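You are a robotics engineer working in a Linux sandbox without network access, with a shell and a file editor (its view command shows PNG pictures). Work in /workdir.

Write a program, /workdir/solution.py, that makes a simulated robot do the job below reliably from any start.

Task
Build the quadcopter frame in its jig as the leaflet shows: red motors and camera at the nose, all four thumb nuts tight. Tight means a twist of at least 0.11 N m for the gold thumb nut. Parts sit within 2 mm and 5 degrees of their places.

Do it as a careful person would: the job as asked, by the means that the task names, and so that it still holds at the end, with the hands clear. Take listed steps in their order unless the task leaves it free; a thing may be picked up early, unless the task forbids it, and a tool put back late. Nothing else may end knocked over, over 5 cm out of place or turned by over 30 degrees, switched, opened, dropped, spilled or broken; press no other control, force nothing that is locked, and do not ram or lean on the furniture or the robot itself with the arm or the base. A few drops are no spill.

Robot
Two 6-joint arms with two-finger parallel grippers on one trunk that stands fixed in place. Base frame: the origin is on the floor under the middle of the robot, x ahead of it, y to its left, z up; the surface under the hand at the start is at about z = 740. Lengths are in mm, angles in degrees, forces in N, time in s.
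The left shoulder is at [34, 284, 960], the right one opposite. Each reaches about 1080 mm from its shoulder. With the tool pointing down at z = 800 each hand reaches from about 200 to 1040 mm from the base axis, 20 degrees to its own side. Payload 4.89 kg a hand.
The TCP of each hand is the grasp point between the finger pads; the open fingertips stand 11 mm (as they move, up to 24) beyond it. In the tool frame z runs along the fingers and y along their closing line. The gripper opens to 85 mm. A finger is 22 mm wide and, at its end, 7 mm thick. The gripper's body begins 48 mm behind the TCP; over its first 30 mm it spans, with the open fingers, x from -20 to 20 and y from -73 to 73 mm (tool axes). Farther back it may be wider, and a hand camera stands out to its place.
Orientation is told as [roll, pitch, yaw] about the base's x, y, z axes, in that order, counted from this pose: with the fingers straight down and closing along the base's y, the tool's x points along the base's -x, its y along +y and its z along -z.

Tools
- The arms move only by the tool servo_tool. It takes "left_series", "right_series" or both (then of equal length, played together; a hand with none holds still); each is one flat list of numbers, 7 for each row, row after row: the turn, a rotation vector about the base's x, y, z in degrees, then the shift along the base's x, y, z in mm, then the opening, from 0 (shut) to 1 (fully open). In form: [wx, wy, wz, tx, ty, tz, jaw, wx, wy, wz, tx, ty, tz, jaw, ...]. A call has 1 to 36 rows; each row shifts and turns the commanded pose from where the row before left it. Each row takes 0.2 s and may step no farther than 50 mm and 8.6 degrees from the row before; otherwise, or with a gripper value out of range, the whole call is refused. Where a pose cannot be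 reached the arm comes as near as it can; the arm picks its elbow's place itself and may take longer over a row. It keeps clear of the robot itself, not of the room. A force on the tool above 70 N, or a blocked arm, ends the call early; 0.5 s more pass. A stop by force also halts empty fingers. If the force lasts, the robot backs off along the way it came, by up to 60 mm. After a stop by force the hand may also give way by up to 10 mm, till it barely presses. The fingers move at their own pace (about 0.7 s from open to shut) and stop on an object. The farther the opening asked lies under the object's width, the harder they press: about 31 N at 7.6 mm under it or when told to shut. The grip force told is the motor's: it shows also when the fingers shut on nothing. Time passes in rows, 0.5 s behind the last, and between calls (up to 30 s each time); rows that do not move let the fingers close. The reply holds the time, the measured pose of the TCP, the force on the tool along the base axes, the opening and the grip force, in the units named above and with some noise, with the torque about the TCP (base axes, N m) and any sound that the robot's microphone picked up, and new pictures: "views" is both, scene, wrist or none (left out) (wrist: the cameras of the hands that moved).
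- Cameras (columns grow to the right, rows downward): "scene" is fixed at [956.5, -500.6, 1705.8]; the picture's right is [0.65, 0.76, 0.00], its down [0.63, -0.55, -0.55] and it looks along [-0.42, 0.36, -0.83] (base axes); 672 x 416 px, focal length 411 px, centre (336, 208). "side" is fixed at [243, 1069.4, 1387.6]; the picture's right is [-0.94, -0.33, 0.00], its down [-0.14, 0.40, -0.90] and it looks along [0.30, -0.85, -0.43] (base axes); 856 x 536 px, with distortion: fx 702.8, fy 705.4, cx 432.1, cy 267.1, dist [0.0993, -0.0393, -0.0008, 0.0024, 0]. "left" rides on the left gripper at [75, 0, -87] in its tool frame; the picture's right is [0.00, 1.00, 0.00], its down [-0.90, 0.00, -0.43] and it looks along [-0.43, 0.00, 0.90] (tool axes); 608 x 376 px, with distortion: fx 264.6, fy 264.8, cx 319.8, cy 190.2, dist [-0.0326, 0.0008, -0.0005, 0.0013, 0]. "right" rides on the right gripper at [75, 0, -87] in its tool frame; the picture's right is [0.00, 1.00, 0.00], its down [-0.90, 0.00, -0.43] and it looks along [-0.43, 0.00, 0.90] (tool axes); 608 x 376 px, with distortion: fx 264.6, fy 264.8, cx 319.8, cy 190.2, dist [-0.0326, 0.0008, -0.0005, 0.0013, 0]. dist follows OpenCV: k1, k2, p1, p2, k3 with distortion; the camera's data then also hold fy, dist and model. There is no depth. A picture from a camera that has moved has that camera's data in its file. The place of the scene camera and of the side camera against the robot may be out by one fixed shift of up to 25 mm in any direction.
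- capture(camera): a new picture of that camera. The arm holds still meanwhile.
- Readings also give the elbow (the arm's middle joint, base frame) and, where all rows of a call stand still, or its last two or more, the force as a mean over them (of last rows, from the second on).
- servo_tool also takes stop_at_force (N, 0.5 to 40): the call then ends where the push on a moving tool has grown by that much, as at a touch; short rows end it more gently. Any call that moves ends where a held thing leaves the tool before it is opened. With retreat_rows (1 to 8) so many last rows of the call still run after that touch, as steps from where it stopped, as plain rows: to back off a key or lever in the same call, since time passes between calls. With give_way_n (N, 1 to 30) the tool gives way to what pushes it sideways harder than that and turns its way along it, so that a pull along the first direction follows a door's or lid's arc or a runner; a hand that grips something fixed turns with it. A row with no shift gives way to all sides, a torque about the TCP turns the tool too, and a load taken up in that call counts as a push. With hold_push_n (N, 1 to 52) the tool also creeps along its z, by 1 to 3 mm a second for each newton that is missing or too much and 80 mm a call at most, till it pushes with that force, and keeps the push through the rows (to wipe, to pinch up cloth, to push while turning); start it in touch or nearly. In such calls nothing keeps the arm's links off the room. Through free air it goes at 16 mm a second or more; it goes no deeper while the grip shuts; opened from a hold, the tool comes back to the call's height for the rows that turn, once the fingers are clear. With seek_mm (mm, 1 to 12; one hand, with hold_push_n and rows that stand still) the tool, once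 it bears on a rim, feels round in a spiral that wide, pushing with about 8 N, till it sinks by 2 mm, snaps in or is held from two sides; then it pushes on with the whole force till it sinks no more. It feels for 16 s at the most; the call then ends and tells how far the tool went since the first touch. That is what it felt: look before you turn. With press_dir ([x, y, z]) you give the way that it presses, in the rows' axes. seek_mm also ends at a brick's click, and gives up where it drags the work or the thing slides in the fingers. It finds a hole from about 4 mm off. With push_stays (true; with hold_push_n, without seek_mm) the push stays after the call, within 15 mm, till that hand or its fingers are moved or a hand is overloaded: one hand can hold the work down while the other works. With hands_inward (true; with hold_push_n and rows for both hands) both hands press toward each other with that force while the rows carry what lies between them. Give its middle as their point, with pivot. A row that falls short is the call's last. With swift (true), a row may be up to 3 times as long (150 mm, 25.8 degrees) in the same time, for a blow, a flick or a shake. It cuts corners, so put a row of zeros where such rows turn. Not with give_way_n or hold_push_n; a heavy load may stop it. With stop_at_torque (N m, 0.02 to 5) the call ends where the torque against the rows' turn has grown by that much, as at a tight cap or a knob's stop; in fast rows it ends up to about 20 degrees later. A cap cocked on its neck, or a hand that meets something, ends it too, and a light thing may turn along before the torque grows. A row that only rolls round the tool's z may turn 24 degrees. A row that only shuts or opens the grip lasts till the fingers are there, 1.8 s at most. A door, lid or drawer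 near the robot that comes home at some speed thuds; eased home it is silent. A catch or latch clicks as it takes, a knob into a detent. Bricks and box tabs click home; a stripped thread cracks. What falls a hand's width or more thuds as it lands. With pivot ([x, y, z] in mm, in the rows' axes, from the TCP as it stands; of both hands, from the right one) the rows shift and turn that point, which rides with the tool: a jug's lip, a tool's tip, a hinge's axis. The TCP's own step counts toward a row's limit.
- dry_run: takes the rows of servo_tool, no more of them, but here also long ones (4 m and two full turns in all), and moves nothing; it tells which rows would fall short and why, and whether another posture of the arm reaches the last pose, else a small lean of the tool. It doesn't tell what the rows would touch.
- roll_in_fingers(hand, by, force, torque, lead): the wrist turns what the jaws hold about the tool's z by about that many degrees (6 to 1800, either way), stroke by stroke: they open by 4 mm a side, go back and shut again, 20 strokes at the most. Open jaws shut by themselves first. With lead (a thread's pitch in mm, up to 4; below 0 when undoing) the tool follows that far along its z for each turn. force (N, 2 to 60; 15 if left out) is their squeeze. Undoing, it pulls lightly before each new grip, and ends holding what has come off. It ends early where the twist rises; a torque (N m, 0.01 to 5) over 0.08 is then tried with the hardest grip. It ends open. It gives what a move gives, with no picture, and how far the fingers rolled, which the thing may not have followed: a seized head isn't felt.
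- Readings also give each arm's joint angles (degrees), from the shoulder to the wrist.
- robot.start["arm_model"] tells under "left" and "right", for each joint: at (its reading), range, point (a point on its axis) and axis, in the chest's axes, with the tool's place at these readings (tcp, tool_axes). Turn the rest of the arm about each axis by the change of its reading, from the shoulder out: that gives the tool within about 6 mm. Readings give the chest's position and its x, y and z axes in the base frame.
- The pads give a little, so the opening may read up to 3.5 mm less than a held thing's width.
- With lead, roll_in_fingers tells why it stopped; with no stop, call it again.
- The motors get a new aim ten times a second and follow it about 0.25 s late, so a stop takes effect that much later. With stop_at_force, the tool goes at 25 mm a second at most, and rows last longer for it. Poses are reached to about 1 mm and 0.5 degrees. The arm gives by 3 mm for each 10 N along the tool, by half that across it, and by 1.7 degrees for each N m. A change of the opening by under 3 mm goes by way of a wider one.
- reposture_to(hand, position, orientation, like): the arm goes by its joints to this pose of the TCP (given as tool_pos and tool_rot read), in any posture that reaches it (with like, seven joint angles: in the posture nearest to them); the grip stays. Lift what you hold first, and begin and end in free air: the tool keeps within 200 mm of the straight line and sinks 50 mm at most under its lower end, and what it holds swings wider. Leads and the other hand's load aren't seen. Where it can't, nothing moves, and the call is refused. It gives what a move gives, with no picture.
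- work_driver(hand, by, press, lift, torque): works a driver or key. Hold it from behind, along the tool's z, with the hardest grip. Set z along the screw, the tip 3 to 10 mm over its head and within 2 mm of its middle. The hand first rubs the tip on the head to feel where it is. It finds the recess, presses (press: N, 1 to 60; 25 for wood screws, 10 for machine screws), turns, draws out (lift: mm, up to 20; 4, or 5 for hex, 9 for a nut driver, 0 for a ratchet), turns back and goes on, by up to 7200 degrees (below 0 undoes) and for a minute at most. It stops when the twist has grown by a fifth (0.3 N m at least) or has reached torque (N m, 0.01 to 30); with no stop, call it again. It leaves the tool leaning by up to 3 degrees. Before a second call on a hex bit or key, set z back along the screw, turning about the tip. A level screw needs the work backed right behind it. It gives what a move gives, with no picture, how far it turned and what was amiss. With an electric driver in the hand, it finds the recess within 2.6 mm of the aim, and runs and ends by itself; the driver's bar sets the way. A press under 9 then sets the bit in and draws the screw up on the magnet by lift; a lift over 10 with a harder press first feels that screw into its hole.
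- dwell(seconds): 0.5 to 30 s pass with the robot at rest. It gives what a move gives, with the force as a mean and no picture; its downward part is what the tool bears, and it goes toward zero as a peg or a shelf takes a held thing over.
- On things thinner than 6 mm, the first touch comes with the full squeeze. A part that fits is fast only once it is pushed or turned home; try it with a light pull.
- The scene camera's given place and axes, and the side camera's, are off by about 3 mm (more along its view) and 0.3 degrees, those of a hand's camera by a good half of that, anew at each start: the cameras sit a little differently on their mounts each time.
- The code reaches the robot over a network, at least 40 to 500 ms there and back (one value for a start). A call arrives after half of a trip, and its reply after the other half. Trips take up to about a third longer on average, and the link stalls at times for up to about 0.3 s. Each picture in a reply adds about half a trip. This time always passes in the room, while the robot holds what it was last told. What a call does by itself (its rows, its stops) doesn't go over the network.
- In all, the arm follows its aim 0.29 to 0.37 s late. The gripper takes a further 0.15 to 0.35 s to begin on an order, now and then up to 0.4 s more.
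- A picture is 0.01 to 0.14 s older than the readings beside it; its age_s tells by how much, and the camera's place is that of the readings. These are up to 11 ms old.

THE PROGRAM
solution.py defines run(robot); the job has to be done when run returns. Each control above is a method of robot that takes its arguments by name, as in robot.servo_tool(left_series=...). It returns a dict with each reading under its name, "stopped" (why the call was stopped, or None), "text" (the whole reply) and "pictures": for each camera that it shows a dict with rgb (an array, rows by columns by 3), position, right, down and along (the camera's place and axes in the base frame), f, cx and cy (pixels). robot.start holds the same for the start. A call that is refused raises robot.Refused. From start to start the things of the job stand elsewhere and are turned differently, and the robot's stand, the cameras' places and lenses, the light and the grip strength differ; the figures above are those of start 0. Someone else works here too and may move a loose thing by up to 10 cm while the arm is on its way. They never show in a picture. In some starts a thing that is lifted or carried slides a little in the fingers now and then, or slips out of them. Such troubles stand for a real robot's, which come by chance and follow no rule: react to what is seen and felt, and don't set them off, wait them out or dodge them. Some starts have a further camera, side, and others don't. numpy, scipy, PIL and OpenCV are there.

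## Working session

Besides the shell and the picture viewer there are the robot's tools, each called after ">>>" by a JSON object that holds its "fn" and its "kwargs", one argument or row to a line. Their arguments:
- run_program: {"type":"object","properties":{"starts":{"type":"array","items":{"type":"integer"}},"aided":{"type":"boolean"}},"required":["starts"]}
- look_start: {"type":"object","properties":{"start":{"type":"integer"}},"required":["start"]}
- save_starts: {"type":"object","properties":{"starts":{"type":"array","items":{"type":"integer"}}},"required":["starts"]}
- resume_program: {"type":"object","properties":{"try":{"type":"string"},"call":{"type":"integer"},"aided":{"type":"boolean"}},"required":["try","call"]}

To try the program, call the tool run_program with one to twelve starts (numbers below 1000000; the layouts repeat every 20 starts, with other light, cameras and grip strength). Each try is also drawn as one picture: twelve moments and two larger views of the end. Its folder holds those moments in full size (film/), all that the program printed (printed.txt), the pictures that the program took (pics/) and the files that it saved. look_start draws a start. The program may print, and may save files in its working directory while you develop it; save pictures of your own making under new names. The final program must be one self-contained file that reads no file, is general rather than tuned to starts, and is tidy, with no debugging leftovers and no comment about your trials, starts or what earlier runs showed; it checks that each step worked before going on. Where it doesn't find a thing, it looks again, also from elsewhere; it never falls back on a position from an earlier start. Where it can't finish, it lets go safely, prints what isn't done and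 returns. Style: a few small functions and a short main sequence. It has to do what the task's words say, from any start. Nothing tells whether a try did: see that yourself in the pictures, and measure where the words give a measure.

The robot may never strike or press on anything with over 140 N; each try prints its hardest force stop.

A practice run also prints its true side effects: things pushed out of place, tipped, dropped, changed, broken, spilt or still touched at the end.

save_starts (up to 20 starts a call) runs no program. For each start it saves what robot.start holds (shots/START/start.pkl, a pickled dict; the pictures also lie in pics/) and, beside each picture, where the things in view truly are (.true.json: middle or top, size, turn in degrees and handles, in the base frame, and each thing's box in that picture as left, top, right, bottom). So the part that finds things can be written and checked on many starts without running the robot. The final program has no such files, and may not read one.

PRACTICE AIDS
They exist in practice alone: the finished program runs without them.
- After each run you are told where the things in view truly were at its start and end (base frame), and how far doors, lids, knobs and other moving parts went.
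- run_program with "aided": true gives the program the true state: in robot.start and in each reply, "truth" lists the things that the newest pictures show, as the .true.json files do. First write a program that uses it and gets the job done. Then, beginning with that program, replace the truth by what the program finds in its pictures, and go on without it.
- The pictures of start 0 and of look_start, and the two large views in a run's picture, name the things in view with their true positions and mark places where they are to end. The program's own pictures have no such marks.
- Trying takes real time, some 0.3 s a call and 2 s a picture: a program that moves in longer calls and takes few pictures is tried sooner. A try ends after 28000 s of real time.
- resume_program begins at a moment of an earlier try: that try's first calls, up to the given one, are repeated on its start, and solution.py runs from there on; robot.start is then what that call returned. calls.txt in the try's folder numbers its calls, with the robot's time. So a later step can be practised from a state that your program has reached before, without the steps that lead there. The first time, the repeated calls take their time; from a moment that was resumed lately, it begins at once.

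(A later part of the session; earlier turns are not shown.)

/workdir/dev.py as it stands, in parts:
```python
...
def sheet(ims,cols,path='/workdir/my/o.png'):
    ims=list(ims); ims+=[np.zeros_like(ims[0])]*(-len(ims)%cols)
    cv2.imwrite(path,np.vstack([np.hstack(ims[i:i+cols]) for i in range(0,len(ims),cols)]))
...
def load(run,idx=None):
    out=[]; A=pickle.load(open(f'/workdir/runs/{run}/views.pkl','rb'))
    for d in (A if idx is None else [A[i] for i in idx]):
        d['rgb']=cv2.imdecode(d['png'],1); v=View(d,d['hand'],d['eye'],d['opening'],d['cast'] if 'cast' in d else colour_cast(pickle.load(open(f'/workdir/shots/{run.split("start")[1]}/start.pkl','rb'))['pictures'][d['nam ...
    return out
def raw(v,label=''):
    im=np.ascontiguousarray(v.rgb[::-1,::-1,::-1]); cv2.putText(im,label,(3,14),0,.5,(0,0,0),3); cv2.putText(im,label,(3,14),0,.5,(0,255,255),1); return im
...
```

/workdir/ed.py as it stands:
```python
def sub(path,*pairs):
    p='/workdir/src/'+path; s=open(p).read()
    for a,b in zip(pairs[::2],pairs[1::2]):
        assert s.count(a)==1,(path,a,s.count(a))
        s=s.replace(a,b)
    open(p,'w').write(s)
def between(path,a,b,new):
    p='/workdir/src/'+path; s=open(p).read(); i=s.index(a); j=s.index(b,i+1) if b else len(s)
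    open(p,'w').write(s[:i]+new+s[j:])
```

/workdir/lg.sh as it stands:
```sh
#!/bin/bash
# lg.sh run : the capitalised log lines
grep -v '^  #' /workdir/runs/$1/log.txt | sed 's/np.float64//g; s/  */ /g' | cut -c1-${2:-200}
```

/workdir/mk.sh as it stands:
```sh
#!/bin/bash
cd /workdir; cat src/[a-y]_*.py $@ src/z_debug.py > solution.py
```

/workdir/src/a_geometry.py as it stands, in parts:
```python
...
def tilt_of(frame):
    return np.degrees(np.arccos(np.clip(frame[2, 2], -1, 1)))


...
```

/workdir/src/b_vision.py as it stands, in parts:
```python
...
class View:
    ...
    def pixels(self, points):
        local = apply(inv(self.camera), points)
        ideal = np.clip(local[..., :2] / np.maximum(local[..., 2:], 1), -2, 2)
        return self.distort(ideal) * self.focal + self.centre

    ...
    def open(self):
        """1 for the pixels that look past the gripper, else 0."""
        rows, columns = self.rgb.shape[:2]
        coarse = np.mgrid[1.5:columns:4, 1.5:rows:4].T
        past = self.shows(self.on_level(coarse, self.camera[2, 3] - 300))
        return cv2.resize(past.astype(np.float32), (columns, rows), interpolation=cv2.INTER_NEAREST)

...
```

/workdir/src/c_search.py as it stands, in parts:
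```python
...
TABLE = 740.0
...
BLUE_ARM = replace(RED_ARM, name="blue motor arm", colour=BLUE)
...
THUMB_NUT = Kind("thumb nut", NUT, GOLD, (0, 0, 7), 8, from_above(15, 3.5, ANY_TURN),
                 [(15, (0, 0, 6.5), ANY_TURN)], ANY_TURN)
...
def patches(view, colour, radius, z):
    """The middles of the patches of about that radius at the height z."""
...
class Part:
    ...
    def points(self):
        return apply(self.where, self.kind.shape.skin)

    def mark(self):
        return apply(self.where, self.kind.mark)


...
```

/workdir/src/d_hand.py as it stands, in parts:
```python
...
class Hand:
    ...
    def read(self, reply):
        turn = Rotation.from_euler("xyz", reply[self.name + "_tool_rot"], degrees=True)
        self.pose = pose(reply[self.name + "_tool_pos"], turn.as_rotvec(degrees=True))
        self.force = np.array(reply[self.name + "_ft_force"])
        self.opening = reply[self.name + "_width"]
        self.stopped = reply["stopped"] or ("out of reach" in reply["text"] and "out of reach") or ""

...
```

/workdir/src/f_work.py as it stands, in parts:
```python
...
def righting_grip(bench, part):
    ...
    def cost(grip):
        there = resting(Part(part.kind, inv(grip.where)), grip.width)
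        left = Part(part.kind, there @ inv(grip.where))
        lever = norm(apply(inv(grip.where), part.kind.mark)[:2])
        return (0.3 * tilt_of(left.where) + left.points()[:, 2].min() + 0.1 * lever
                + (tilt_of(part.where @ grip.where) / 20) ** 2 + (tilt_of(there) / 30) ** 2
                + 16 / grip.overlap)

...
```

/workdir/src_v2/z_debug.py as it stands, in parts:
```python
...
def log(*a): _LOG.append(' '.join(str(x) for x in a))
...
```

```bash
cd /workdir && python3 - <<'E'
from ed import *
sub('f_work.py','''        return (0.3 * tilt_of(left.where) + left.points()[:, 2].min() + 0.1 * lever
                + (tilt_of(part.where @ grip.where) / 20) ** 2 + (tilt_of(there) / 30) ** 2
                + 16 / grip.overlap)''','''        return (np.interp(tilt_of(left.where), (0, 20, 45, 110, 135), (0, 5, 40, 55, 95))
                + left.points()[:, 2].min() + 0.1 * lever + 16 / grip.overlap
                + (tilt_of(part.where @ grip.where) / 20) ** 2 + (tilt_of(there) / 30) ** 2)''')
from dev import *
ims=[]
for r,i,k in (('020_start6',29,BLUE_ARM),('020_start0',72,None),('020_start2',79,THUMB_NUT),('020_start6',90,THUMB_NUT)):
    v=load(r,[i])[0]; im=raw(v,f'{r} {i}')
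    if k:
        for p in v.pixels(patches(v,k.colour,k.mark_radius,TABLE+k.mark[2])): cv2.circle(im,(607-int(p[0]),375-int(p[1])),9,(255,0,255),1)
    ims.append(im)
sheet(ims,2)
E
python3 t13.py nut | cut -c1-130
```

```text
    0 79 thumb  0 n7 d5 t0 s0.98 low10 FIT 2+0s
    0 87 thumb  90 n13 d1 t88 s0.87 low0 w15 ov4 lean 14->60 left 15 fall 10.7 1+1s
    0 95 thumb  180 n8 d0 t179 s1.00 low1 w15 ov4 lean 14->60 left 105 fall 9.5 1+1s
    0 103 thumb  180 n11 d6 t179 s0.96 low10 w15 ov4 lean 14->60 left 105 fall 9.5 1+1s
    1 76 thumb  90 n5 d1 t88 s0.85 low-0 w15 ov4 lean 15->60 left 15 fall 10.7 1+1s
    1 84 thumb  90 n6 d3 t89 s0.82 low10 w15 ov4 lean 14->60 left 15 fall 10.7 1+1s
    1 92 thumb  90 n10 d1 t92 s0.87 low-0 w15 ov4 lean 18->60 left 15 fall 10.7 1+0s
    1 100 thumb  0 n8 d1 t0 s1.00 low0 FIT 1+0s
    2 79 thumb  180 n21 d1 t179 s0.98 low0 w15 ov4 lean 15->60 left 105 fall 9.5 1+1s
    2 87 thumb  0 n7 d6 t0 s0.97 low10 FIT 1+0s
    2 95 thumb  90 n9 d3 t89 s0.86 low-0 w15 ov4 lean 7->60 left 30 fall -0.0 1+1s
    2 103 thumb  90 n8 d2 t92 s0.75 low2 w15 ov4 lean 48->35 left 10 fall 7.2 1+0s
    6 82 thumb  162 n7 d0 t164 s0.90 low0 w15 ov4 lean 8->60 left 105 fall -0.0 1+1s
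    6 90 thumb  90 n17 d4 t92 s0.75 low9 w15 ov1 lean 19->60 left 15 fall 9.2 1+1s
    6 98 thumb  0 n11 d1 t0 s1.00 low0 FIT 1+0s
    6 106 thumb  0 n13 d3 t0 s1.00 low0 FIT 1+0s
```

View /workdir/my/o.png

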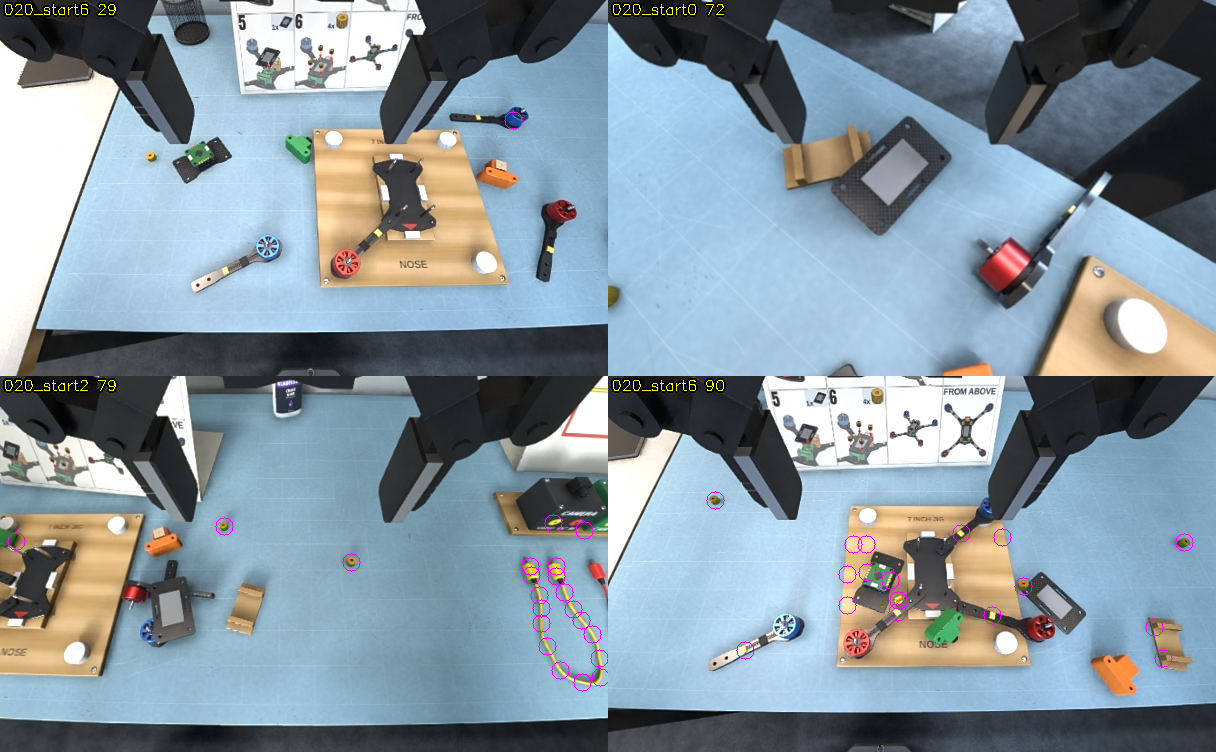

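```bash
cd /workdir && python3 - <<'E'
from ed import *
sub('f_work.py','+ left.points()[:, 2].min() +','+ 1.6 * left.points()[:, 2].min() +')
E
./mk.sh
```

```text
(no output)
```

>>> {"fn": "run_program", "kwargs": {
  "starts": [3,4,5,13],
  "aided": true
}}

```text
start 3: the program ran to its end; ended at 1783 s after 469 calls; force stops 0; side effects: none; picture: runs/021_start3/film.png
truly, at the start (base frame, mm): red motor arm middle [684.0, 237.0, 760.0], turned -22.0 degrees; red motor arm middle [920.0, -120.0, 760.0], turned -89.0 degrees; blue motor arm middle [773.0, -209.0, 760.0], turned 160.0 degrees; blue motor arm middle [964.0, 403.0, 760.0], turned 107.0 degrees; flight stack plate middle [691.0, 437.0, 751.0], turned -79.0 degrees; green camera mount middle [971.0, 231.0, 753.0], turned 152.0 degrees; orange tail mount middle [717.0, -342.0, 753.0], turned 128.0 degrees; top deck middle [627.0, -243.0, 756.0], turned -118.0 degrees; gold thumb nut middle [814.0, 209.0, 746.0], turned 51.0 degrees; gold thumb nut middle [912.0, 212.0, 746.0], turned -10.0 degrees; gold thumb nut middle [842.0, -420.0, 746.0], turned -13.0 degrees; gold thumb nut middle [909.0, -280.0, 746.0], turned 135.0 degrees; plate rest middle [627.0, -243.0, 747.0], turned -118.0 degrees; bottom plate middle [728.0, -10.0, 783.0], turned -90.0 degrees
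truly, at the end (base frame, mm): red motor arm middle [650.0, 57.0, 783.0], turned 131.0 degrees; red motor arm middle [650.0, -77.0, 783.0], turned -130.0 degrees; blue motor arm middle [805.0, -79.0, 783.0], turned -51.0 degrees; blue motor arm middle [807.0, 56.0, 783.0], turned 49.0 degrees; flight stack plate middle [728.0, -10.0, 780.0], turned -91.0 degrees; green camera mount middle [680.0, -10.0, 784.0], turned -91.0 degrees; orange tail mount middle [778.0, -11.0, 784.0], turned -91.0 degrees; top deck middle [728.0, -10.0, 799.0], turned -91.0 degrees; gold thumb nut middle [766.0, 9.0, 806.0], turned 16.0 degrees; gold thumb nut middle [690.0, 10.0, 806.0], turned -60.0 degrees; gold thumb nut middle [690.0, -30.0, 806.0], turned 0.0 degrees; gold thumb nut middle [766.0, -31.0, 806.0], turned 125.0 degrees
The frame is built and its four thumb nuts are tight.

start 4: the program ran to its end; ended at 1330 s after 518 calls; force stops 0; side effects: none; picture: runs/021_start4/film.png
truly, at the start (base frame, mm): red motor arm middle [677.0, 97.0, 760.0], turned -171.0 degrees; red motor arm middle [635.0, -594.0, 760.0], turned 149.0 degrees; blue motor arm middle [682.0, -356.0, 760.0], turned 128.0 degrees; blue motor arm middle [709.0, 175.0, 760.0], turned 2.0 degrees; flight stack plate middle [663.0, 278.0, 751.0], turned -144.0 degrees; green camera mount middle [975.0, 240.0, 753.0], turned 97.0 degrees; orange tail mount middle [845.0, -410.0, 753.0], turned -10.0 degrees; top deck middle [645.0, -483.0, 756.0], turned -91.0 degrees; gold thumb nut middle [775.0, 349.0, 746.0], turned 125.0 degrees; gold thumb nut middle [826.0, 103.0, 746.0], turned 104.0 degrees; gold thumb nut middle [770.0, -394.0, 746.0], turned -83.0 degrees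; gold thumb nut middle [995.0, -486.0, 746.0], turned 174.0 degrees; bottom plate middle [728.0, -110.0, 783.0], turned -90.0 degrees
truly, at the end (base frame, mm): red motor arm middle [651.0, -42.0, 783.0], turned 130.0 degrees; red motor arm middle [651.0, -177.0, 783.0], turned -130.0 degrees; blue motor arm middle [806.0, -177.0, 783.0], turned -50.0 degrees; blue motor arm middle [806.0, -42.0, 783.0], turned 50.0 degrees; flight stack plate middle [728.0, -110.0, 780.0], turned -90.0 degrees; green camera mount middle [680.0, -110.0, 785.0], turned -90.0 degrees; orange tail mount middle [779.0, -109.0, 784.0], turned -90.0 degrees; top deck middle [729.0, -110.0, 800.0], turned -89.0 degrees; gold thumb nut middle [775.0, 349.0, 746.0], turned 125.0 degrees; gold thumb nut middle [826.0, 103.0, 746.0], turned 104.0 degrees; gold thumb nut middle [766.0, -129.0, 806.0], turned -39.0 degrees; gold thumb nut middle [717.0, -380.0, 746.0], turned 143.0 degrees; plate rest middle [645.0, -483.0, 747.0], turned -91.0 degrees
Trying again: the left hand was stopped: stopped in row 23 (left hand): the held thing left the tool; the commanded pose is now the measured one.
Trying again: the red motor arm did not slide down to its seat.
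Trying again: the left hand was stopped: stopped in row 23 (left hand): the held thing left the tool; the commanded pose is now the measured one.
Stopped: the right hand was stopped: stopped in row 34 (right hand): the held thing left the tool; the commanded pose is now the measured one.
Not done: fit thumb nut, fit thumb nut, fit thumb nut, tighten thumb nut, tighten thumb nut, tighten thumb nut, tighten thumb nut, straighten top deck, straighten blue motor arm, straighten red motor arm, straighten blue motor arm, straighten red motor arm

start 5: the program ran to its end; ended at 1824 s after 581 calls; force stops 0; side effects: none; picture: runs/021_start5/film.png
truly, at the start (base frame, mm): red motor arm middle [587.0, 230.0, 760.0], turned 8.0 degrees; red motor arm middle [787.0, -245.0, 760.0], turned -89.0 degrees; blue motor arm middle [613.0, -251.0, 760.0], turned 35.0 degrees; blue motor arm middle [804.0, 212.0, 760.0], turned 34.0 degrees; flight stack plate middle [630.0, 348.0, 751.0], turned 117.0 degrees; green camera mount middle [956.0, 278.0, 753.0], turned 100.0 degrees; orange tail mount middle [732.0, -378.0, 753.0], turned -79.0 degrees; top deck middle [579.0, -402.0, 756.0], turned -87.0 degrees; gold thumb nut middle [783.0, 456.0, 746.0], turned -166.0 degrees; gold thumb nut middle [884.0, 318.0, 746.0], turned -106.0 degrees; gold thumb nut middle [845.0, -426.0, 746.0], turned -169.0 degrees; gold thumb nut middle [868.0, -361.0, 746.0], turned 125.0 degrees; bottom plate middle [678.0, -10.0, 783.0], turned -90.0 degrees; plate rest middle [579.0, -402.0, 747.0], turned -87.0 degrees
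truly, at the end (base frame, mm): red motor arm middle [600.0, 57.0, 783.0], turned 131.0 degrees; red motor arm middle [600.0, -78.0, 783.0], turned -129.0 degrees; blue motor arm middle [755.0, -78.0, 783.0], turned -50.0 degrees; blue motor arm middle [756.0, 57.0, 783.0], turned 49.0 degrees; flight stack plate middle [678.0, -10.0, 780.0], turned 90.0 degrees; green camera mount middle [629.0, -10.0, 784.0], turned -90.0 degrees; orange tail mount middle [728.0, -10.0, 784.0], turned -90.0 degrees; top deck middle [678.0, -10.0, 799.0], turned -90.0 degrees; gold thumb nut middle [640.0, 10.0, 806.0], turned 126.0 degrees; gold thumb nut middle [716.0, 10.0, 806.0], turned -143.0 degrees; gold thumb nut middle [640.0, -30.0, 806.0], turned -144.0 degrees; gold thumb nut middle [716.0, -30.0, 806.0], turned 118.0 degrees; plate rest middle [579.0, -402.0, 747.0], turned -87.0 degrees
Trying again: the left hand touched something.
Trying again: the top deck did not slide down to its seat.
The frame is built and its four thumb nuts are tight.

start 13: the program ran to its end; ended at 2208 s after 735 calls; force stops 0; side effects: none; picture: runs/021_start13/film.png
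truly, at the start (base frame, mm): red motor arm middle [838.0, 356.0, 760.0], turned -14.0 degrees; red motor arm middle [880.0, -77.0, 760.0], turned -100.0 degrees; blue motor arm middle [573.0, -330.0, 760.0], turned -94.0 degrees; blue motor arm middle [648.0, 325.0, 760.0], turned 169.0 degrees; flight stack plate middle [984.0, 363.0, 751.0], turned -120.0 degrees; green camera mount middle [654.0, 510.0, 753.0], turned -124.0 degrees; orange tail mount middle [805.0, -356.0, 753.0], turned 150.0 degrees; top deck middle [744.0, -255.0, 756.0], turned -86.0 degrees; gold thumb nut middle [690.0, 420.0, 746.0], turned -104.0 degrees; gold thumb nut middle [760.0, 249.0, 746.0], turned 136.0 degrees; gold thumb nut middle [896.0, -248.0, 746.0], turned 30.0 degrees; gold thumb nut middle [932.0, -261.0, 746.0], turned 126.0 degrees; bottom plate middle [728.0, 40.0, 783.0], turned -90.0 degrees; plate rest middle [744.0, -255.0, 747.0], turned -86.0 degrees
truly, at the end (base frame, mm): red motor arm middle [650.0, 108.0, 783.0], turned 130.0 degrees; red motor arm middle [650.0, -27.0, 783.0], turned -130.0 degrees; blue motor arm middle [805.0, -28.0, 783.0], turned -51.0 degrees; blue motor arm middle [806.0, 107.0, 783.0], turned 50.0 degrees; flight stack plate middle [728.0, 40.0, 780.0], turned 90.0 degrees; green camera mount middle [680.0, 40.0, 784.0], turned -90.0 degrees; orange tail mount middle [778.0, 39.0, 784.0], turned -90.0 degrees; top deck middle [728.0, 39.0, 799.0], turned -90.0 degrees; gold thumb nut middle [690.0, 60.0, 806.0], turned -155.0 degrees; gold thumb nut middle [766.0, 60.0, 806.0], turned 99.0 degrees; gold thumb nut middle [766.0, 20.0, 806.0], turned 54.0 degrees; gold thumb nut middle [690.0, 20.0, 806.0], turned 138.0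 degrees
Trying again: the red motor arm did not slide down to its seat.
Trying again: the flight stack did not slide down to its seat.
The frame is built and its four thumb nuts are tight.
```

```bash
cd /workdir && cat > sm.sh <<'E'
#!/bin/bash
# sm.sh runprefix : the notable log lines of each try
for r in /workdir/runs/$1_*; do echo "== $(basename $r) calls $(wc -l < $r/calls.txt) $(tail -1 $r/log.txt)"; grep -E '^(TROUBLE|STOPPED|STRAY|SET DOWN|Traceback|DROP|[A-Za-z]*Error)|lean [1-9]' $r/log.txt | sed 's/np.float64//g; s/  */ /g' | cut -c1-170; done
E
chmod +x sm.sh; ./sm.sh 021
```

```text
== 021_start13 calls 735 cpu 44.646937011000006
SET DOWN [ 667.85 -360.12 774.7 0. 0.2 90. ] part tilt 0
STRAY red motor arm [ 668.09 -364.75 758. ] [ 673.03 -473.59 739.31 -0.1 -0.53 92.95] 0.91
TROUBLE the red motor arm did not slide down to its seat
SET DOWN [ 667.85 -360.12 765.16 -0. 0.3 -45. ] part tilt 0
STRAY red motor arm [ 704.36 -397.72 758. ] [ 626.64 -318.24 739.87 0.31 -0.51 -45.06] 0.91
GRIP flight stack left [984.18 363. 739.73 0. -0. 149.89] [ 3.72 0. 27.88 0. 15. 0. ] 40 lean 15 room 15.6
SET DOWN [667.85 319.88 768.28 0. 15.1 0. ] part tilt 0
STRAY flight stack [665.41 321.96 759. ] [664.97 320.77 740.03 -0.11 0.13 0.33] 0.86
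TROUBLE the flight stack did not slide down to its seat
SET DOWN [667.85 319.88 767.79 0. 0.1 0. ] part tilt 0
STRAY flight stack [666.75 320.46 759. ] [667.12 320.26 740.14 0.11 0.27 -0.02] 0.85
== 021_start3 calls 469 cpu 27.519098815
GRIP camera mount left [965.99 220.44 740.12 -0. -0. 61.73] [ -3.09 0. 24.54 0. -15. 0. ] 54 lean 15 room 13.7
SET DOWN [668.01 209.63 764.94 0. -15.2 0. ] part tilt 0
STRAY camera mount [679.1 209.11 754. ] [671.16 209.44 739.62 0.09 -0.24 0.05] 0.94
== 021_start4 calls 518 cpu 42.697435651999996
TROUBLE the left hand was stopped: stopped in row 23 (left hand): the held thing left the tool; the commanded pose is now the measured one
STRAY red motor arm [661.9 17.71 758. ] [677.6 127.31 740.68 0.55 -5.55 -99.84] 0.9
GRIP red motor arm left [677.6 127.31 740.68 0.55 -5.55 -99.84] [113. 0. 33.21 0. 0. 0. ] 33 lean 6 room 3.7
SET DOWN [848.1 230.13 772.94 0. -0.05 -90. ] part tilt 0
STRAY red motor arm [847.95 228.76 758. ] [848.22 342.37 739.75 0.46 -0.4 -90.31] 0.93
TROUBLE the red motor arm did not slide down to its seat
SET DOWN [668.1 110.13 765.4 0. 0.2 180. ] part tilt 0
STRAY red motor arm [616.81 107.15 758. ] [ 726.72 110.21 739.38 -0.27 -0.44 -179.79] 0.88
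TROUBLE the left hand was stopped: stopped in row 23 (left hand): the held thing left the tool; the commanded pose is now the measured one
STRAY flight stack [695.99 87.74 759. ] [695.48 87.27 739.98 0.46 -0.1 -29.45] 0.86
GRIP camera mount left [964.84 238.83 739.82 -0. -0. 7.01] [ -3.09 0. 24.54 0. -15. 0. ] 54 lean 15 room 85.2
SET DOWN [668.1 110.13 763.51 0. -15. 0. ] part tilt 0
STRAY camera mount [677.07 112.32 754. ] [671.18 110.95 739.8 0.4 -0.25 0.17] 0.92
GRIP thumb nut right [ 993.92 -485.39 739.82 -0. -0. 0. ] [ 0.27 0.46 27.7 0. -15. 60. ] 15 lean 15 room 58.5
SET DOWN [ 668.1 -329.87 767. 0. -15. 0. ] part tilt 0
STOPPED the right hand was stopped: stopped in row 34 (right hand): the held thing left the tool; the commanded pose is now the measured one
== 021_start5 calls 581 cpu 32.226251643000005
TROUBLE the left hand touched something
SET DOWN [618.26 209.68 767.15 0. 0.2 0. ] part tilt 0
STRAY flight stack [621.26 208.66 759. ] [619.31 209.61 739.94 -0.16 -0.19 -0.39] 0.87
TROUBLE the top deck did not slide down to its seat
SET DOWN [ 618.26 -230.32 760.33 0. -0. 0. ] part tilt 0
STRAY top deck [ 622.27 -230.61 743. ] [ 619.41 -230.29 740. 0.39 0.04 179.95] 0.95
```

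```bash
cd /workdir && for r in runs/021_* runs/019_* runs/018_*; do echo $r $(ls $r/pics/*.png | wc -l) pics first $(stat -c %y $(ls -tr $r/pics/* | head -1) | cut -c12-19) last $(stat -c %y $(ls -t $r/pics/* | head -1) | cut -c12-19) log $(stat -c %y $r/log.txt | cut -c12-19) film $(stat -c %y $r/film.png | cut -c12-19) $(tail -1 $r/calls.txt | cut -c1-30); done; ./lg.sh 021_start3 150 | tail -75
```

```text
runs/021_start13 126 pics first 00:00:00 last 00:00:00 log 22:48:20 film 00:00:00 735 2208.1 s servo_tool
runs/021_start3 102 pics first 00:00:00 last 00:00:00 log 22:36:54 film 00:00:00 469 1782.4 s servo_tool
runs/021_start4 107 pics first 00:00:00 last 00:00:00 log 22:21:38 film 00:00:00 518 1329.7 s servo_tool
runs/021_start5 114 pics first 00:00:00 last 00:00:00 log 22:40:29 film 00:00:00 581 1823.8 s servo_tool
runs/019_start10 89 pics first 00:00:00 last 00:00:00 log 21:05:40 film 00:00:00 408 1617.9 s servo_tool
runs/019_start11 30 pics first 00:00:00 last 00:00:00 log 20:35:15 film 00:00:00 137 253.2 s capture
runs/019_start12 49 pics first 00:00:00 last 00:00:00 log 20:36:38 film 00:00:00 164 342.9 s capture
runs/019_start13 44 pics first 00:00:00 last 00:00:00 log 20:36:57 film 00:00:00 164 333.6 s servo_tool
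runs/019_start4 49 pics first 00:00:00 last 00:00:00 log 20:36:39 film 00:00:00 166 372.9 s servo_tool
runs/019_start6 89 pics first 00:00:00 last 00:00:00 log 21:02:36 film 00:00:00 425 1454.8 s servo_tool
runs/019_start7 59 pics first 00:00:00 last 00:00:00 log 20:38:21 film 00:00:00 217 468.6 s capture
runs/019_start8 50 pics first 00:00:00 last 00:00:00 log 20:35:58 film 00:00:00 172 323.3 s servo_tool
runs/019_start9 45 pics first 00:00:00 last 00:00:00 log 20:38:09 film 00:00:00 212 402.8 s capture
runs/018_start0 93 pics first 00:00:00 last 00:00:00 log 20:08:13 film 00:00:00 478 1739.9 s servo_tool
runs/018_start1 93 pics first 00:00:00 last 00:00:00 log 20:07:27 film 00:00:00 491 1888.7 s servo_tool
runs/018_start2 91 pics first 00:00:00 last 00:00:00 log 20:15:41 film 00:00:00 461 2046.0 s servo_tool
runs/018_start3 93 pics first 00:00:00 last 00:00:00 log 20:11:01 film 00:00:00 481 1958.6 s servo_tool
runs/018_start4 45 pics first 00:00:00 last 00:00:00 log 19:25:01 film 00:00:00 162 358.8 s capture
runs/018_start5 56 pics first 00:00:00 last 00:00:00 log 19:24:17 film 00:00:00 152 289.5 s capture
HELD [ 0.1 -0.06 -0. 0. -0. -0.09] 0.81
ENTER [0 0] [-0.14 0.07 -4.6 ] [-0.2 0.4 0.7]
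HOME [0 0] [ 0.16 -0.03 0.4 ] [-0.7 -0.1 6. ]
PLACED tail mount 1 [-0.24 -0.11 0. 0. -0. 0.03] 0.9
GRIP top deck right [ 627.32 -243.49 754.12 0. -0. 151.1 ] [ 0. 0. 13.95 0. 0. 180. ] 54 lean 0 room 5.1
SEEN [ 0.15 -0.92 -0. -0. -0. 0.49] 0.97
SEEN [ 0.15 -0.11 -0. -0. -0. -0.02] 0.98
HELD [ 0.19 0.12 0. 0. 0. -0. ] 0.97
HELD [ 0.06 0.06 0. 0. 0. -0.01] 0.96
ENTER [0 0] [ 0.16 0.01 -4.3 ] [-0.1 -0.5 -0.3]
HOME [0 0] [ 0.16 -0.09 -0.3 ] [-1.6 -0.1 3.7]
PLACED top deck 1 [-0.43 0.06 -0. -0. 0. -0.29] 0.83
GRIP thumb nut right [ 908.65 -281.72 740.12 -0. -0. 0. ] [ 0. 0. 27.84 0. 0. 0. ] 15 lean 0 room 38.5
SEEN [ 0.51 1.15 -0. -0. -0. 0. ] 1.0
SEEN [-0.11 0.29 0. -0. -0. 0. ] 0.97
HELD [ 0.34 0.16 -0. 0. 0. -0. ] 0.9
HELD [ 0.04 0.02 -0. -0. 0. -0. ] 0.91
ENTER [0 0] [-0.33 0.33 -2.1 ] [-0.9 -1.3 4. ]
ROLL 720 0.07 
ROLL 720 0.07 
ROLL 720 0.07 the twist at the wrist rose to the torque asked for
NUT TOP -0.2422366060815193
GRIP thumb nut right [ 841.98 -421.32 740.12 -0. -0. -0. ] [ 0. 0. 27.84 0. 0. -15. ] 15 lean 0 room 97.0
SEEN [ 0.35 1.5 -0. -0. -0. -0. ] 1.0
SEEN [-0.39 -0.07 0. -0. -0. 0. ] 0.97
HELD [ 0.49 0.22 -0. -0. 0. -0. ] 0.88
HELD [-0.06 0.01 -0. -0. 0. -0. ] 0.83
ENTER [0 0] [-0.11 -0.11 -2.1 ] [-0.2 -1.1 6.4]
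ROLL 720 0.07 
ROLL 720 0.07 
ROLL 720 0.07 the twist at the wrist rose to the torque asked for
NUT TOP -0.13954004831055045
GRIP thumb nut left [813.07 206.65 740.12 -0. 0. -0. ] [ 0. 0. 27.84 0. 0. 0. ] 15 lean 0 room 31.1
SEEN [ 0.77 2.09 -0. 0. -0. -0. ] 1.0
SEEN [-0.46 0.01 -0. -0. -0. -0. ] 0.93
HELD [0.43 0.04 0. 0. 0. 0. ] 0.79
HELD [-0.6 0.17 0. 0. -0. -0. ] 0.82
ENTER [0 0] [-0.23 -0.14 -1.8 ] [-0.5 0.1 5. ]
ROLL 720 0.07 
ROLL 720 0.07 
ROLL 720 0.07 the twist at the wrist rose to the torque asked for
NUT TOP -0.13679951340429852
GRIP thumb nut left [912.99 211. 740.12 -0. -0. 0. ] [ 0. 0. 27.84 0. 0. 0. ] 15 lean 0 room 32.4
SEEN [-0.65 0.43 -0. -0. -0. -0. ] 0.95
SEEN [-0.39 0.15 -0. -0. -0. 0. ] 0.94
HELD [0.96 0.11 0. 0. 0. 0. ] 0.88
HELD [-0.47 0.03 -0. -0. -0. -0. ] 0.84
ENTER [0 0] [ 0.14 0.79 -2.1 ] [-1.1 -0.1 0.5]
ROLL 720 0.07 
ROLL 720 0.07 
ROLL 720 0.07 the twist at the wrist rose to the torque asked for
NUT TOP -0.23679951340420757
SEEN [-0. 0.33 -0. 0. -0. -0. ] 0.9
SEEN [-0.41 0.07 -0. -0. 0. -0. ] 0.94
ROLL 120 0.15 
ROLL 120 0.135 the twist at the wrist rose to the torque asked for
SEEN [-0.29 -0.67 -0. -0. -0. -0. ] 0.88
SEEN [-0.13 0.04 -0. -0. -0. -0. ] 0.96
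ROLL 120 0.15 
ROLL 120 0.135 the twist at the wrist rose to the torque asked for
SEEN [ 1.2 0.27 -0. 0. -0. -0. ] 0.95
SEEN [ 0.15 0.14 -0. 0. 0. -0. ] 0.98
ROLL 120 0.15 the twist at the wrist rose to the torque asked for
SEEN [-0.75 0.84 -0. 0. -0. -0. ] 0.95
SEEN [ 0.05 0.2 -0. 0. 0. -0. ] 0.98
ROLL 120 0.15 
ROLL 120 0.135 the twist at the wrist rose to the torque asked for
SEEN [-0.1 0.28 -0. 0. 0. -1.07] 0.7
SEEN [ 0.51 -0.8 -0. 0. 0. -1.18] 0.69
SEEN [-0.07 -0.24 -0. 0. -0. -0.18] 0.69
SEEN [-0.01 -0.29 -0. -0. -0. 0.24] 0.7
SEEN [ 0.21 -0.1 -0. 0. -0. -0.39] 0.68
SEEN [ 0.42 -0.37 -0. 0. 0. 1.46] 0.64
SEEN [ 0.61 -0.73 -0. 0. 0. 0.85] 0.65
cpu 27.519098815
```

```bash
cd /workdir && cat > t14.py <<'E'
import pickle,sys,glob,re,numpy as np
for r in sorted(glob.glob(f'/workdir/runs/{sys.argv[1]}_*')):
    A=pickle.load(open(r+'/views.pkl','rb')); N={}
    for d in A:
        for t in d['truth'] or []:
            if 'nut' in t['name'] and abs(t['centre'][2]-806)<1.1:
                k=(round(t['centre'][0]/15),round(t['centre'][1]/15)); k=next((q for q in N if abs(q[0]-k[0])<2 and abs(q[1]-k[1])<2),k)
                L=N.setdefault(k,[])
                if not L or L[-1]!=t['yaw']: L.append(t['yaw'])
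    txt=open(r+'/log.txt').read()
    g=[float(x) for x in re.findall(r' j0 .* w [\d.]+ ([\d.]+)',txt)]
    print(r[14:],'grip',np.median(g),[[int((L[0]-y+180)%360-180) for y in L[1:]] for L in N.values()])
    print('    ',' '.join(l.split()[2]+('!' if 'rose' in l else '~'+''.join(re.findall(r'about ([\d.]+)',l)) if len(l.split())>3 else '') for l in txt.split('\n') if l.startswith('ROLL') and '720' not in l))
E
python3 t14.py 021; grep -n "roll_" runs/021_start3/log.txt | tail -9 | sed "s/np.float64//g; s/  */ /g" | cut -c1-330; for s in 5 13; do ./lg.sh 021_start$s 150 | tail -9; done
```

```text
021_start13 grip 25.7 [[-1, 1, 37, 36, 35], [2, 21, 20, 19], [1, 39, 38], [26, 28, 27, 26]]
     0.15 0.135 0.125 0.12! 0.15 0.135 0.125! 0.15 0.135 0.125! 0.15 0.135!
021_start3 grip 23.8 [[1, 0, 1, 40, 39, 40], [-1, 0, 30, 29, 28, 29], [-2, -1, 37, 36], [21, 22, 21]]
     0.15 0.135! 0.15 0.135! 0.15! 0.15 0.135!
021_start4 grip 24.8 [[]]
     
021_start5 grip 40.7 [[26, 25, 26], [1, 0, 1, 31, 30, 31], [-1, 0, 29], [26]]
     0.15! 0.15! 0.15! 0.15!
482: #374 1433.4 l roll_ {'hand': 'left', 'by': 720, 'torque': 0.07, 'lead': 0.7} -> [689.8, 10.5, 830.7] [-1.4, -0.1, -29.6] F [0.1, 1.0, 0.4] M [-0.01, -0.02, 0.03] w 22.6 0.0 {'fingers rolled': 720.0, 'strokes': 6}
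484: #375 1492.6 l roll_ {'hand': 'left', 'by': 720, 'torque': 0.07, 'lead': 0.7} -> [690.1, 10.1, 830.1] [-1.5, -0.4, -25.2] F [-0.8, 1.5, 0.2] M [0.02, 0.03, 0.01] w 22.6 0.0 the twist at the wrist rose to the torque asked for {'fingers rolled': 681.0, 'strokes': 7}
502: #389 1532.9 l roll_ {'hand': 'left', 'by': 120, 'torque': 0.15, 'lead': 0.7} -> [690.5, 10.0, 828.6] [0.2, -0.3, -52.8] F [0.4, -0.6, -0.3] M [-0.02, 0.01, -0.01] w 22.8 0.1 {'fingers rolled': 120.0, 'strokes': 2}
504: #390 1545.6 l roll_ {'hand': 'left', 'by': 120, 'torque': 0.135, 'lead': 0.7} -> [690.5, 10.0, 828.7] [0.1, -0.3, -56.1] F [1.2, -0.2, -0.3] M [0.0, 0.02, 0.01] w 22.8 0.1 the twist at the wrist rose to the torque asked for {'fingers rolled': 0.0, 'strokes': 2}
522: #405 1584.0 l roll_ {'hand': 'left', 'by': 120, 'torque': 0.15, 'lead': 0.7} -> [766.2, 9.1, 828.7] [0.0, 0.0, -50.6] F [0.6, -0.1, -0.7] M [0.01, 0.0, 0.0] w 22.2 0.0 {'fingers rolled': 120.0, 'strokes': 2}
524: #406 1597.6 l roll_ {'hand': 'left', 'by': 120, 'torque': 0.135, 'lead': 0.7} -> [766.4, 9.2, 828.7] [0.0, 0.0, -65.6] F [-0.7, 0.3, -0.4] M [0.02, 0.03, -0.01] w 22.8 0.0 the twist at the wrist rose to the torque asked for {'fingers rolled': 1.0, 'strokes': 2}
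541: #420 1647.5 r roll_ {'hand': 'right', 'by': 120, 'torque': 0.15, 'lead': 0.7} -> [689.9, -28.6, 828.2] [0.0, 0.1, 50.7] F [0.2, -1.4, -0.7] M [0.02, 0.01, -0.01] w 23.0 0.0 the twist at the wrist rose to the torque asked for {'fingers rolled': 73.0, 'strokes': 2}
557: #433 1680.7 r roll_ {'hand': 'right', 'by': 120, 'torque': 0.15, 'lead': 0.7} -> [766.1, -31.5, 828.2] [0.3, -0.1, -10.5] F [0.2, 0.9, 0.6] M [0.0, 0.01, -0.02] w 22.6 0.0 {'fingers rolled': 120.0, 'strokes': 2}
559: #434 1697.8 r roll_ {'hand': 'right', 'by': 120, 'torque': 0.135, 'lead': 0.7} -> [766.4, -31.7, 828.2] [-0.1, -0.2, -48.2] F [-0.3, 0.0, 0.4] M [-0.02, 0.0, -0.01] w 22.6 0.0 the twist at the wrist rose to the torque asked for {'fingers rolled': 52.0, 'strokes': 2}
ROLL 120 0.15 the twist at the wrist rose to the torque asked for
SEEN [ 0.23 -0.44 -0. -0. 0. -0.56] 0.68
SEEN [-0.21 -0.38 -0. -0. -0. -0.7 ] 0.65
SEEN [-0.26 -0.11 -0. 0. -0. 0.28] 0.65
SEEN [ 0.15 0.05 -0. 0. -0. 1.06] 0.68
SEEN [ 0.36 -0.46 -0. 0. 0. 0.77] 0.65
SEEN [ 0.01 0.24 -0. -0. -0. -0.81] 0.78
SEEN [ 0.3 -0.71 -0. -0. -0. 0.66] 0.69
cpu 32.226251643000005
ROLL 120 0.135 the twist at the wrist rose to the torque asked for
SEEN [ 0.46 -0.49 -0. -0. 0. -1.8 ] 0.71
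SEEN [ 0.3 -0.36 -0. 0. 0. -0.97] 0.71
SEEN [ 0.11 -0.36 -0. -0. 0. -1.39] 0.68
SEEN [ 0.13 0.23 -0. 0. 0. -0.63] 0.64
SEEN [ 0.05 -0.01 -0. 0. -0. 0.07] 0.66
SEEN [ 0.04 -0.45 -0. 0. 0. 0.12] 0.7
SEEN [ 0.57 -0.87 -0. 0. 0. 0.11] 0.66
cpu 44.646937011000006
```

```bash
cd /workdir && for s in 5 13 4; do echo == $s; ./lg.sh 021_start$s 110 | grep -B19 -E '^TROUBLE' | grep -vE '^HOME \[ ?-?[01]\.|PLACED|SEEN' | cut -c1-100; done
```

```text
== 5
HELD [ 0.13 -0.05 -0. 0. 0. 0.01] 0.98
HELD [-0.07 0.15 -0. 0. 0. -0.01] 0.85
ENTER [0 0] [ 0.2 -0.29 -4.7 ] [ 0.8 0.1 -0.1]
HOME [0 0] [ 0.7 0.21 -0.2 ] [0.1 0.6 0.5]
GRIP blue motor arm right [ 562.78 -287.1 739.92 -0. -0. 34.42] [58. 0. 25.38 0. 0. 0. ] 13 lean 0 r
HELD [0.15 0.19 0. 0. 0. 0. ] 0.97
HELD [ 0.09 0.01 -0. 0. 0. -0.02] 0.85
ENTER [0 0] [ 0.31 -0.22 -4.2 ] [ 0.8 0. -1.4]
HOME [0 0] [ 0.41 -0.02 -0. ] [ 0.2 -0.2 1.5]
GRIP flight stack left [630.86 346.56 739.92 0. 0. 26.5 ] [ 0. 0. 27.37 0. 0. 0. ] 40 lean 0 room 11
HELD [ 0.59 0. 0. 0. -0. -0.01] 0.84
HELD [-2.04 0.96 -0. 0. -0. 0. ] 0.48
TROUBLE the left hand touched something
--
GRIP top deck right [ 579.48 -403.06 753.92 -0. 0. 3.45] [ 0. 0. 13.95 0. 0. 0. ] 54 lean 0 room 5.1
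HELD [ 0.29 0.15 0. -0. -0. 0. ] 0.96
HELD [-0.6 -0.86 -0. -0. -0. 0.01] 0.41
ENTER [0 0] [ 0.04 0.24 -3.2 ] [-1.5 -0.2 4.9]
HOME [0 0] [0.04 0.24 5.4 ] [-0.4 -0.3 0.8]
HOME [2.5 0. ] [ 0.24 -0.06 5.4 ] [-1.2 -0.7 0. ]
HOME [-2.5 0. ] [-1.36 0.14 5.2 ] [ 0.3 -1.6 1.1]
TROUBLE the top deck did not slide down to its seat
== 13
GRIP red motor arm right [ 673.03 -473.59 739.73 0. 0. 92.95] [58. 0. 25.38 0. 0. 0. ] 13 lean 0 roo
HELD [-0.08 0.25 -0. -0. 0. -0. ] 0.92
HELD [ 0.23 -0.06 0. 0. 0. -0.01] 0.87
ENTER [0 0] [-0.33 -0.49 -4.6 ] [ 0.1 0.1 -1.3]
HOME [0 0] [-0.33 0.51 2.8 ] [ 0.3 0.7 -0.5]
HOME [2.5 0. ] [1.07 0.01 3.1 ] [-0.5 0.4 -0.9]
HOME [-2.5 0. ] [-0.73 -0.29 2.6 ] [ 2.5 -1.1 1.1]
TROUBLE the red motor arm did not slide down to its seat
--
GRIP flight stack left [664.97 320.77 739.73 0. 0. 0.33] [ 0. 0. 27.37 0. 0. 0. ] 40 lean 0 room 30.
HELD [ 0.42 -0.11 0. -0. 0. 0. ] 0.8
HELD [-1.68 0.89 -0. 0. -0. 0. ] 0.59
ENTER [0 0] [-0.23 0. -5.19] [ 0.7 -0.2 0.2]
HOME [0 0] [-0.23 0.9 4.01] [-0.3 0.6 0.3]
HOME [2.5 0. ] [ 0.37 -0.1 5.01] [-2. -0.5 0.4]
HOME [-2.5 0. ] [-0.83 0.1 4.11] [ 0.3 -0.7 1.4]
TROUBLE the flight stack did not slide down to its seat
== 4
CAL [ 728.08 -109.74 739.82 0. 0. -0.09] [ 0.71 -2.52 0.96 -0.08 0.04 0.02] [(0.94), (0.93), (0.88),
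CAL [ 728.1 -109.87 739.82 0. 0. -0.13] [-0.05 0.1 1.57 -0.04 -0.13 -0.12] [(0.94), (0.92), (0.85), 
LOOSE 12 ['red 0.91', 'blue 0.93', 'thum 0.96', 'top 0.99', 'tail 0.98', 'thum 1.00', 'thum 0.96', '
GRIP red motor arm left [ 739.05 107.3 739.82 0. -0. -170.72] [58. 0. 25.38 0. 0. 0. ] 13 lean 0 roo
HELD [ 0.51 0.03 0. 0. 0. -0. ] 0.88
TROUBLE the left hand was stopped: stopped in row 23 (left hand): the held thing left the tool; the 
--
GRIP red motor arm left [848.22 342.37 739.82 0. 0. -90.31] [58. 0. 25.38 0. 0. 0. ] 13 lean 0 room 
HELD [ 0.45 0.17 0. 0. 0. -0.01] 0.94
HELD [ 0.5 -0.11 -0. -0. 0. 0. ] 0.8
ENTER [0 0] [ 0.42 0.4 -4.7 ] [ 0.8 -0.2 -1.2]
HOME [0 0] [0.52 0.7 6.1 ] [0.2 0. 0.2]
HOME [2.5 0. ] [1.02 0.3 6. ] [-0.7 0.6 -0.6]
HOME [-2.5 0. ] [-0.68 -0.1 5.9 ] [-0.6 -0.2 0.4]
TROUBLE the red motor arm did not slide down to its seat
--
HELD [ 0.15 0.22 -0. -0. 0. -0.02] 0.9
HELD [-0.27 -0.1 -0. 0. 0. -0.01] 0.76
ENTER [0 0] [ 0.77 -0.02 -3.91] [ 0.7 0.1 -0.6]
HOME [0 0] [-0.13 -0.32 -0.11] [ 0. -0.5 0.8]
GRIP blue motor arm right [ 719.99 -404.98 739.82 0. -0. 127.25] [58. 0. 25.38 0. 0. 0. ] 13 lean 0 
HELD [ 0.18 -0.16 -0. -0. 0. 0. ] 0.87
HELD [-0.03 0.13 -0. 0. 0. -0.01] 0.82
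ENTER [0 0] [ 0.55 0.18 -5.51] [-0.3 -0.2 -0.3]
HOME [0 0] [-0.05 0.08 -0.01] [-0.4 0.6 -0.7]
GRIP flight stack left [663.64 278.38 739.82 0. -0. 126.01] [ 0. 0. 27.37 0. 0. 180. ] 40 lean 0 roo
HELD [ 0.42 0.16 0. 0. 0. -0.01] 0.8
TROUBLE the left hand was stopped: stopped in row 23 (left hand): the held thing left the tool; the 
```

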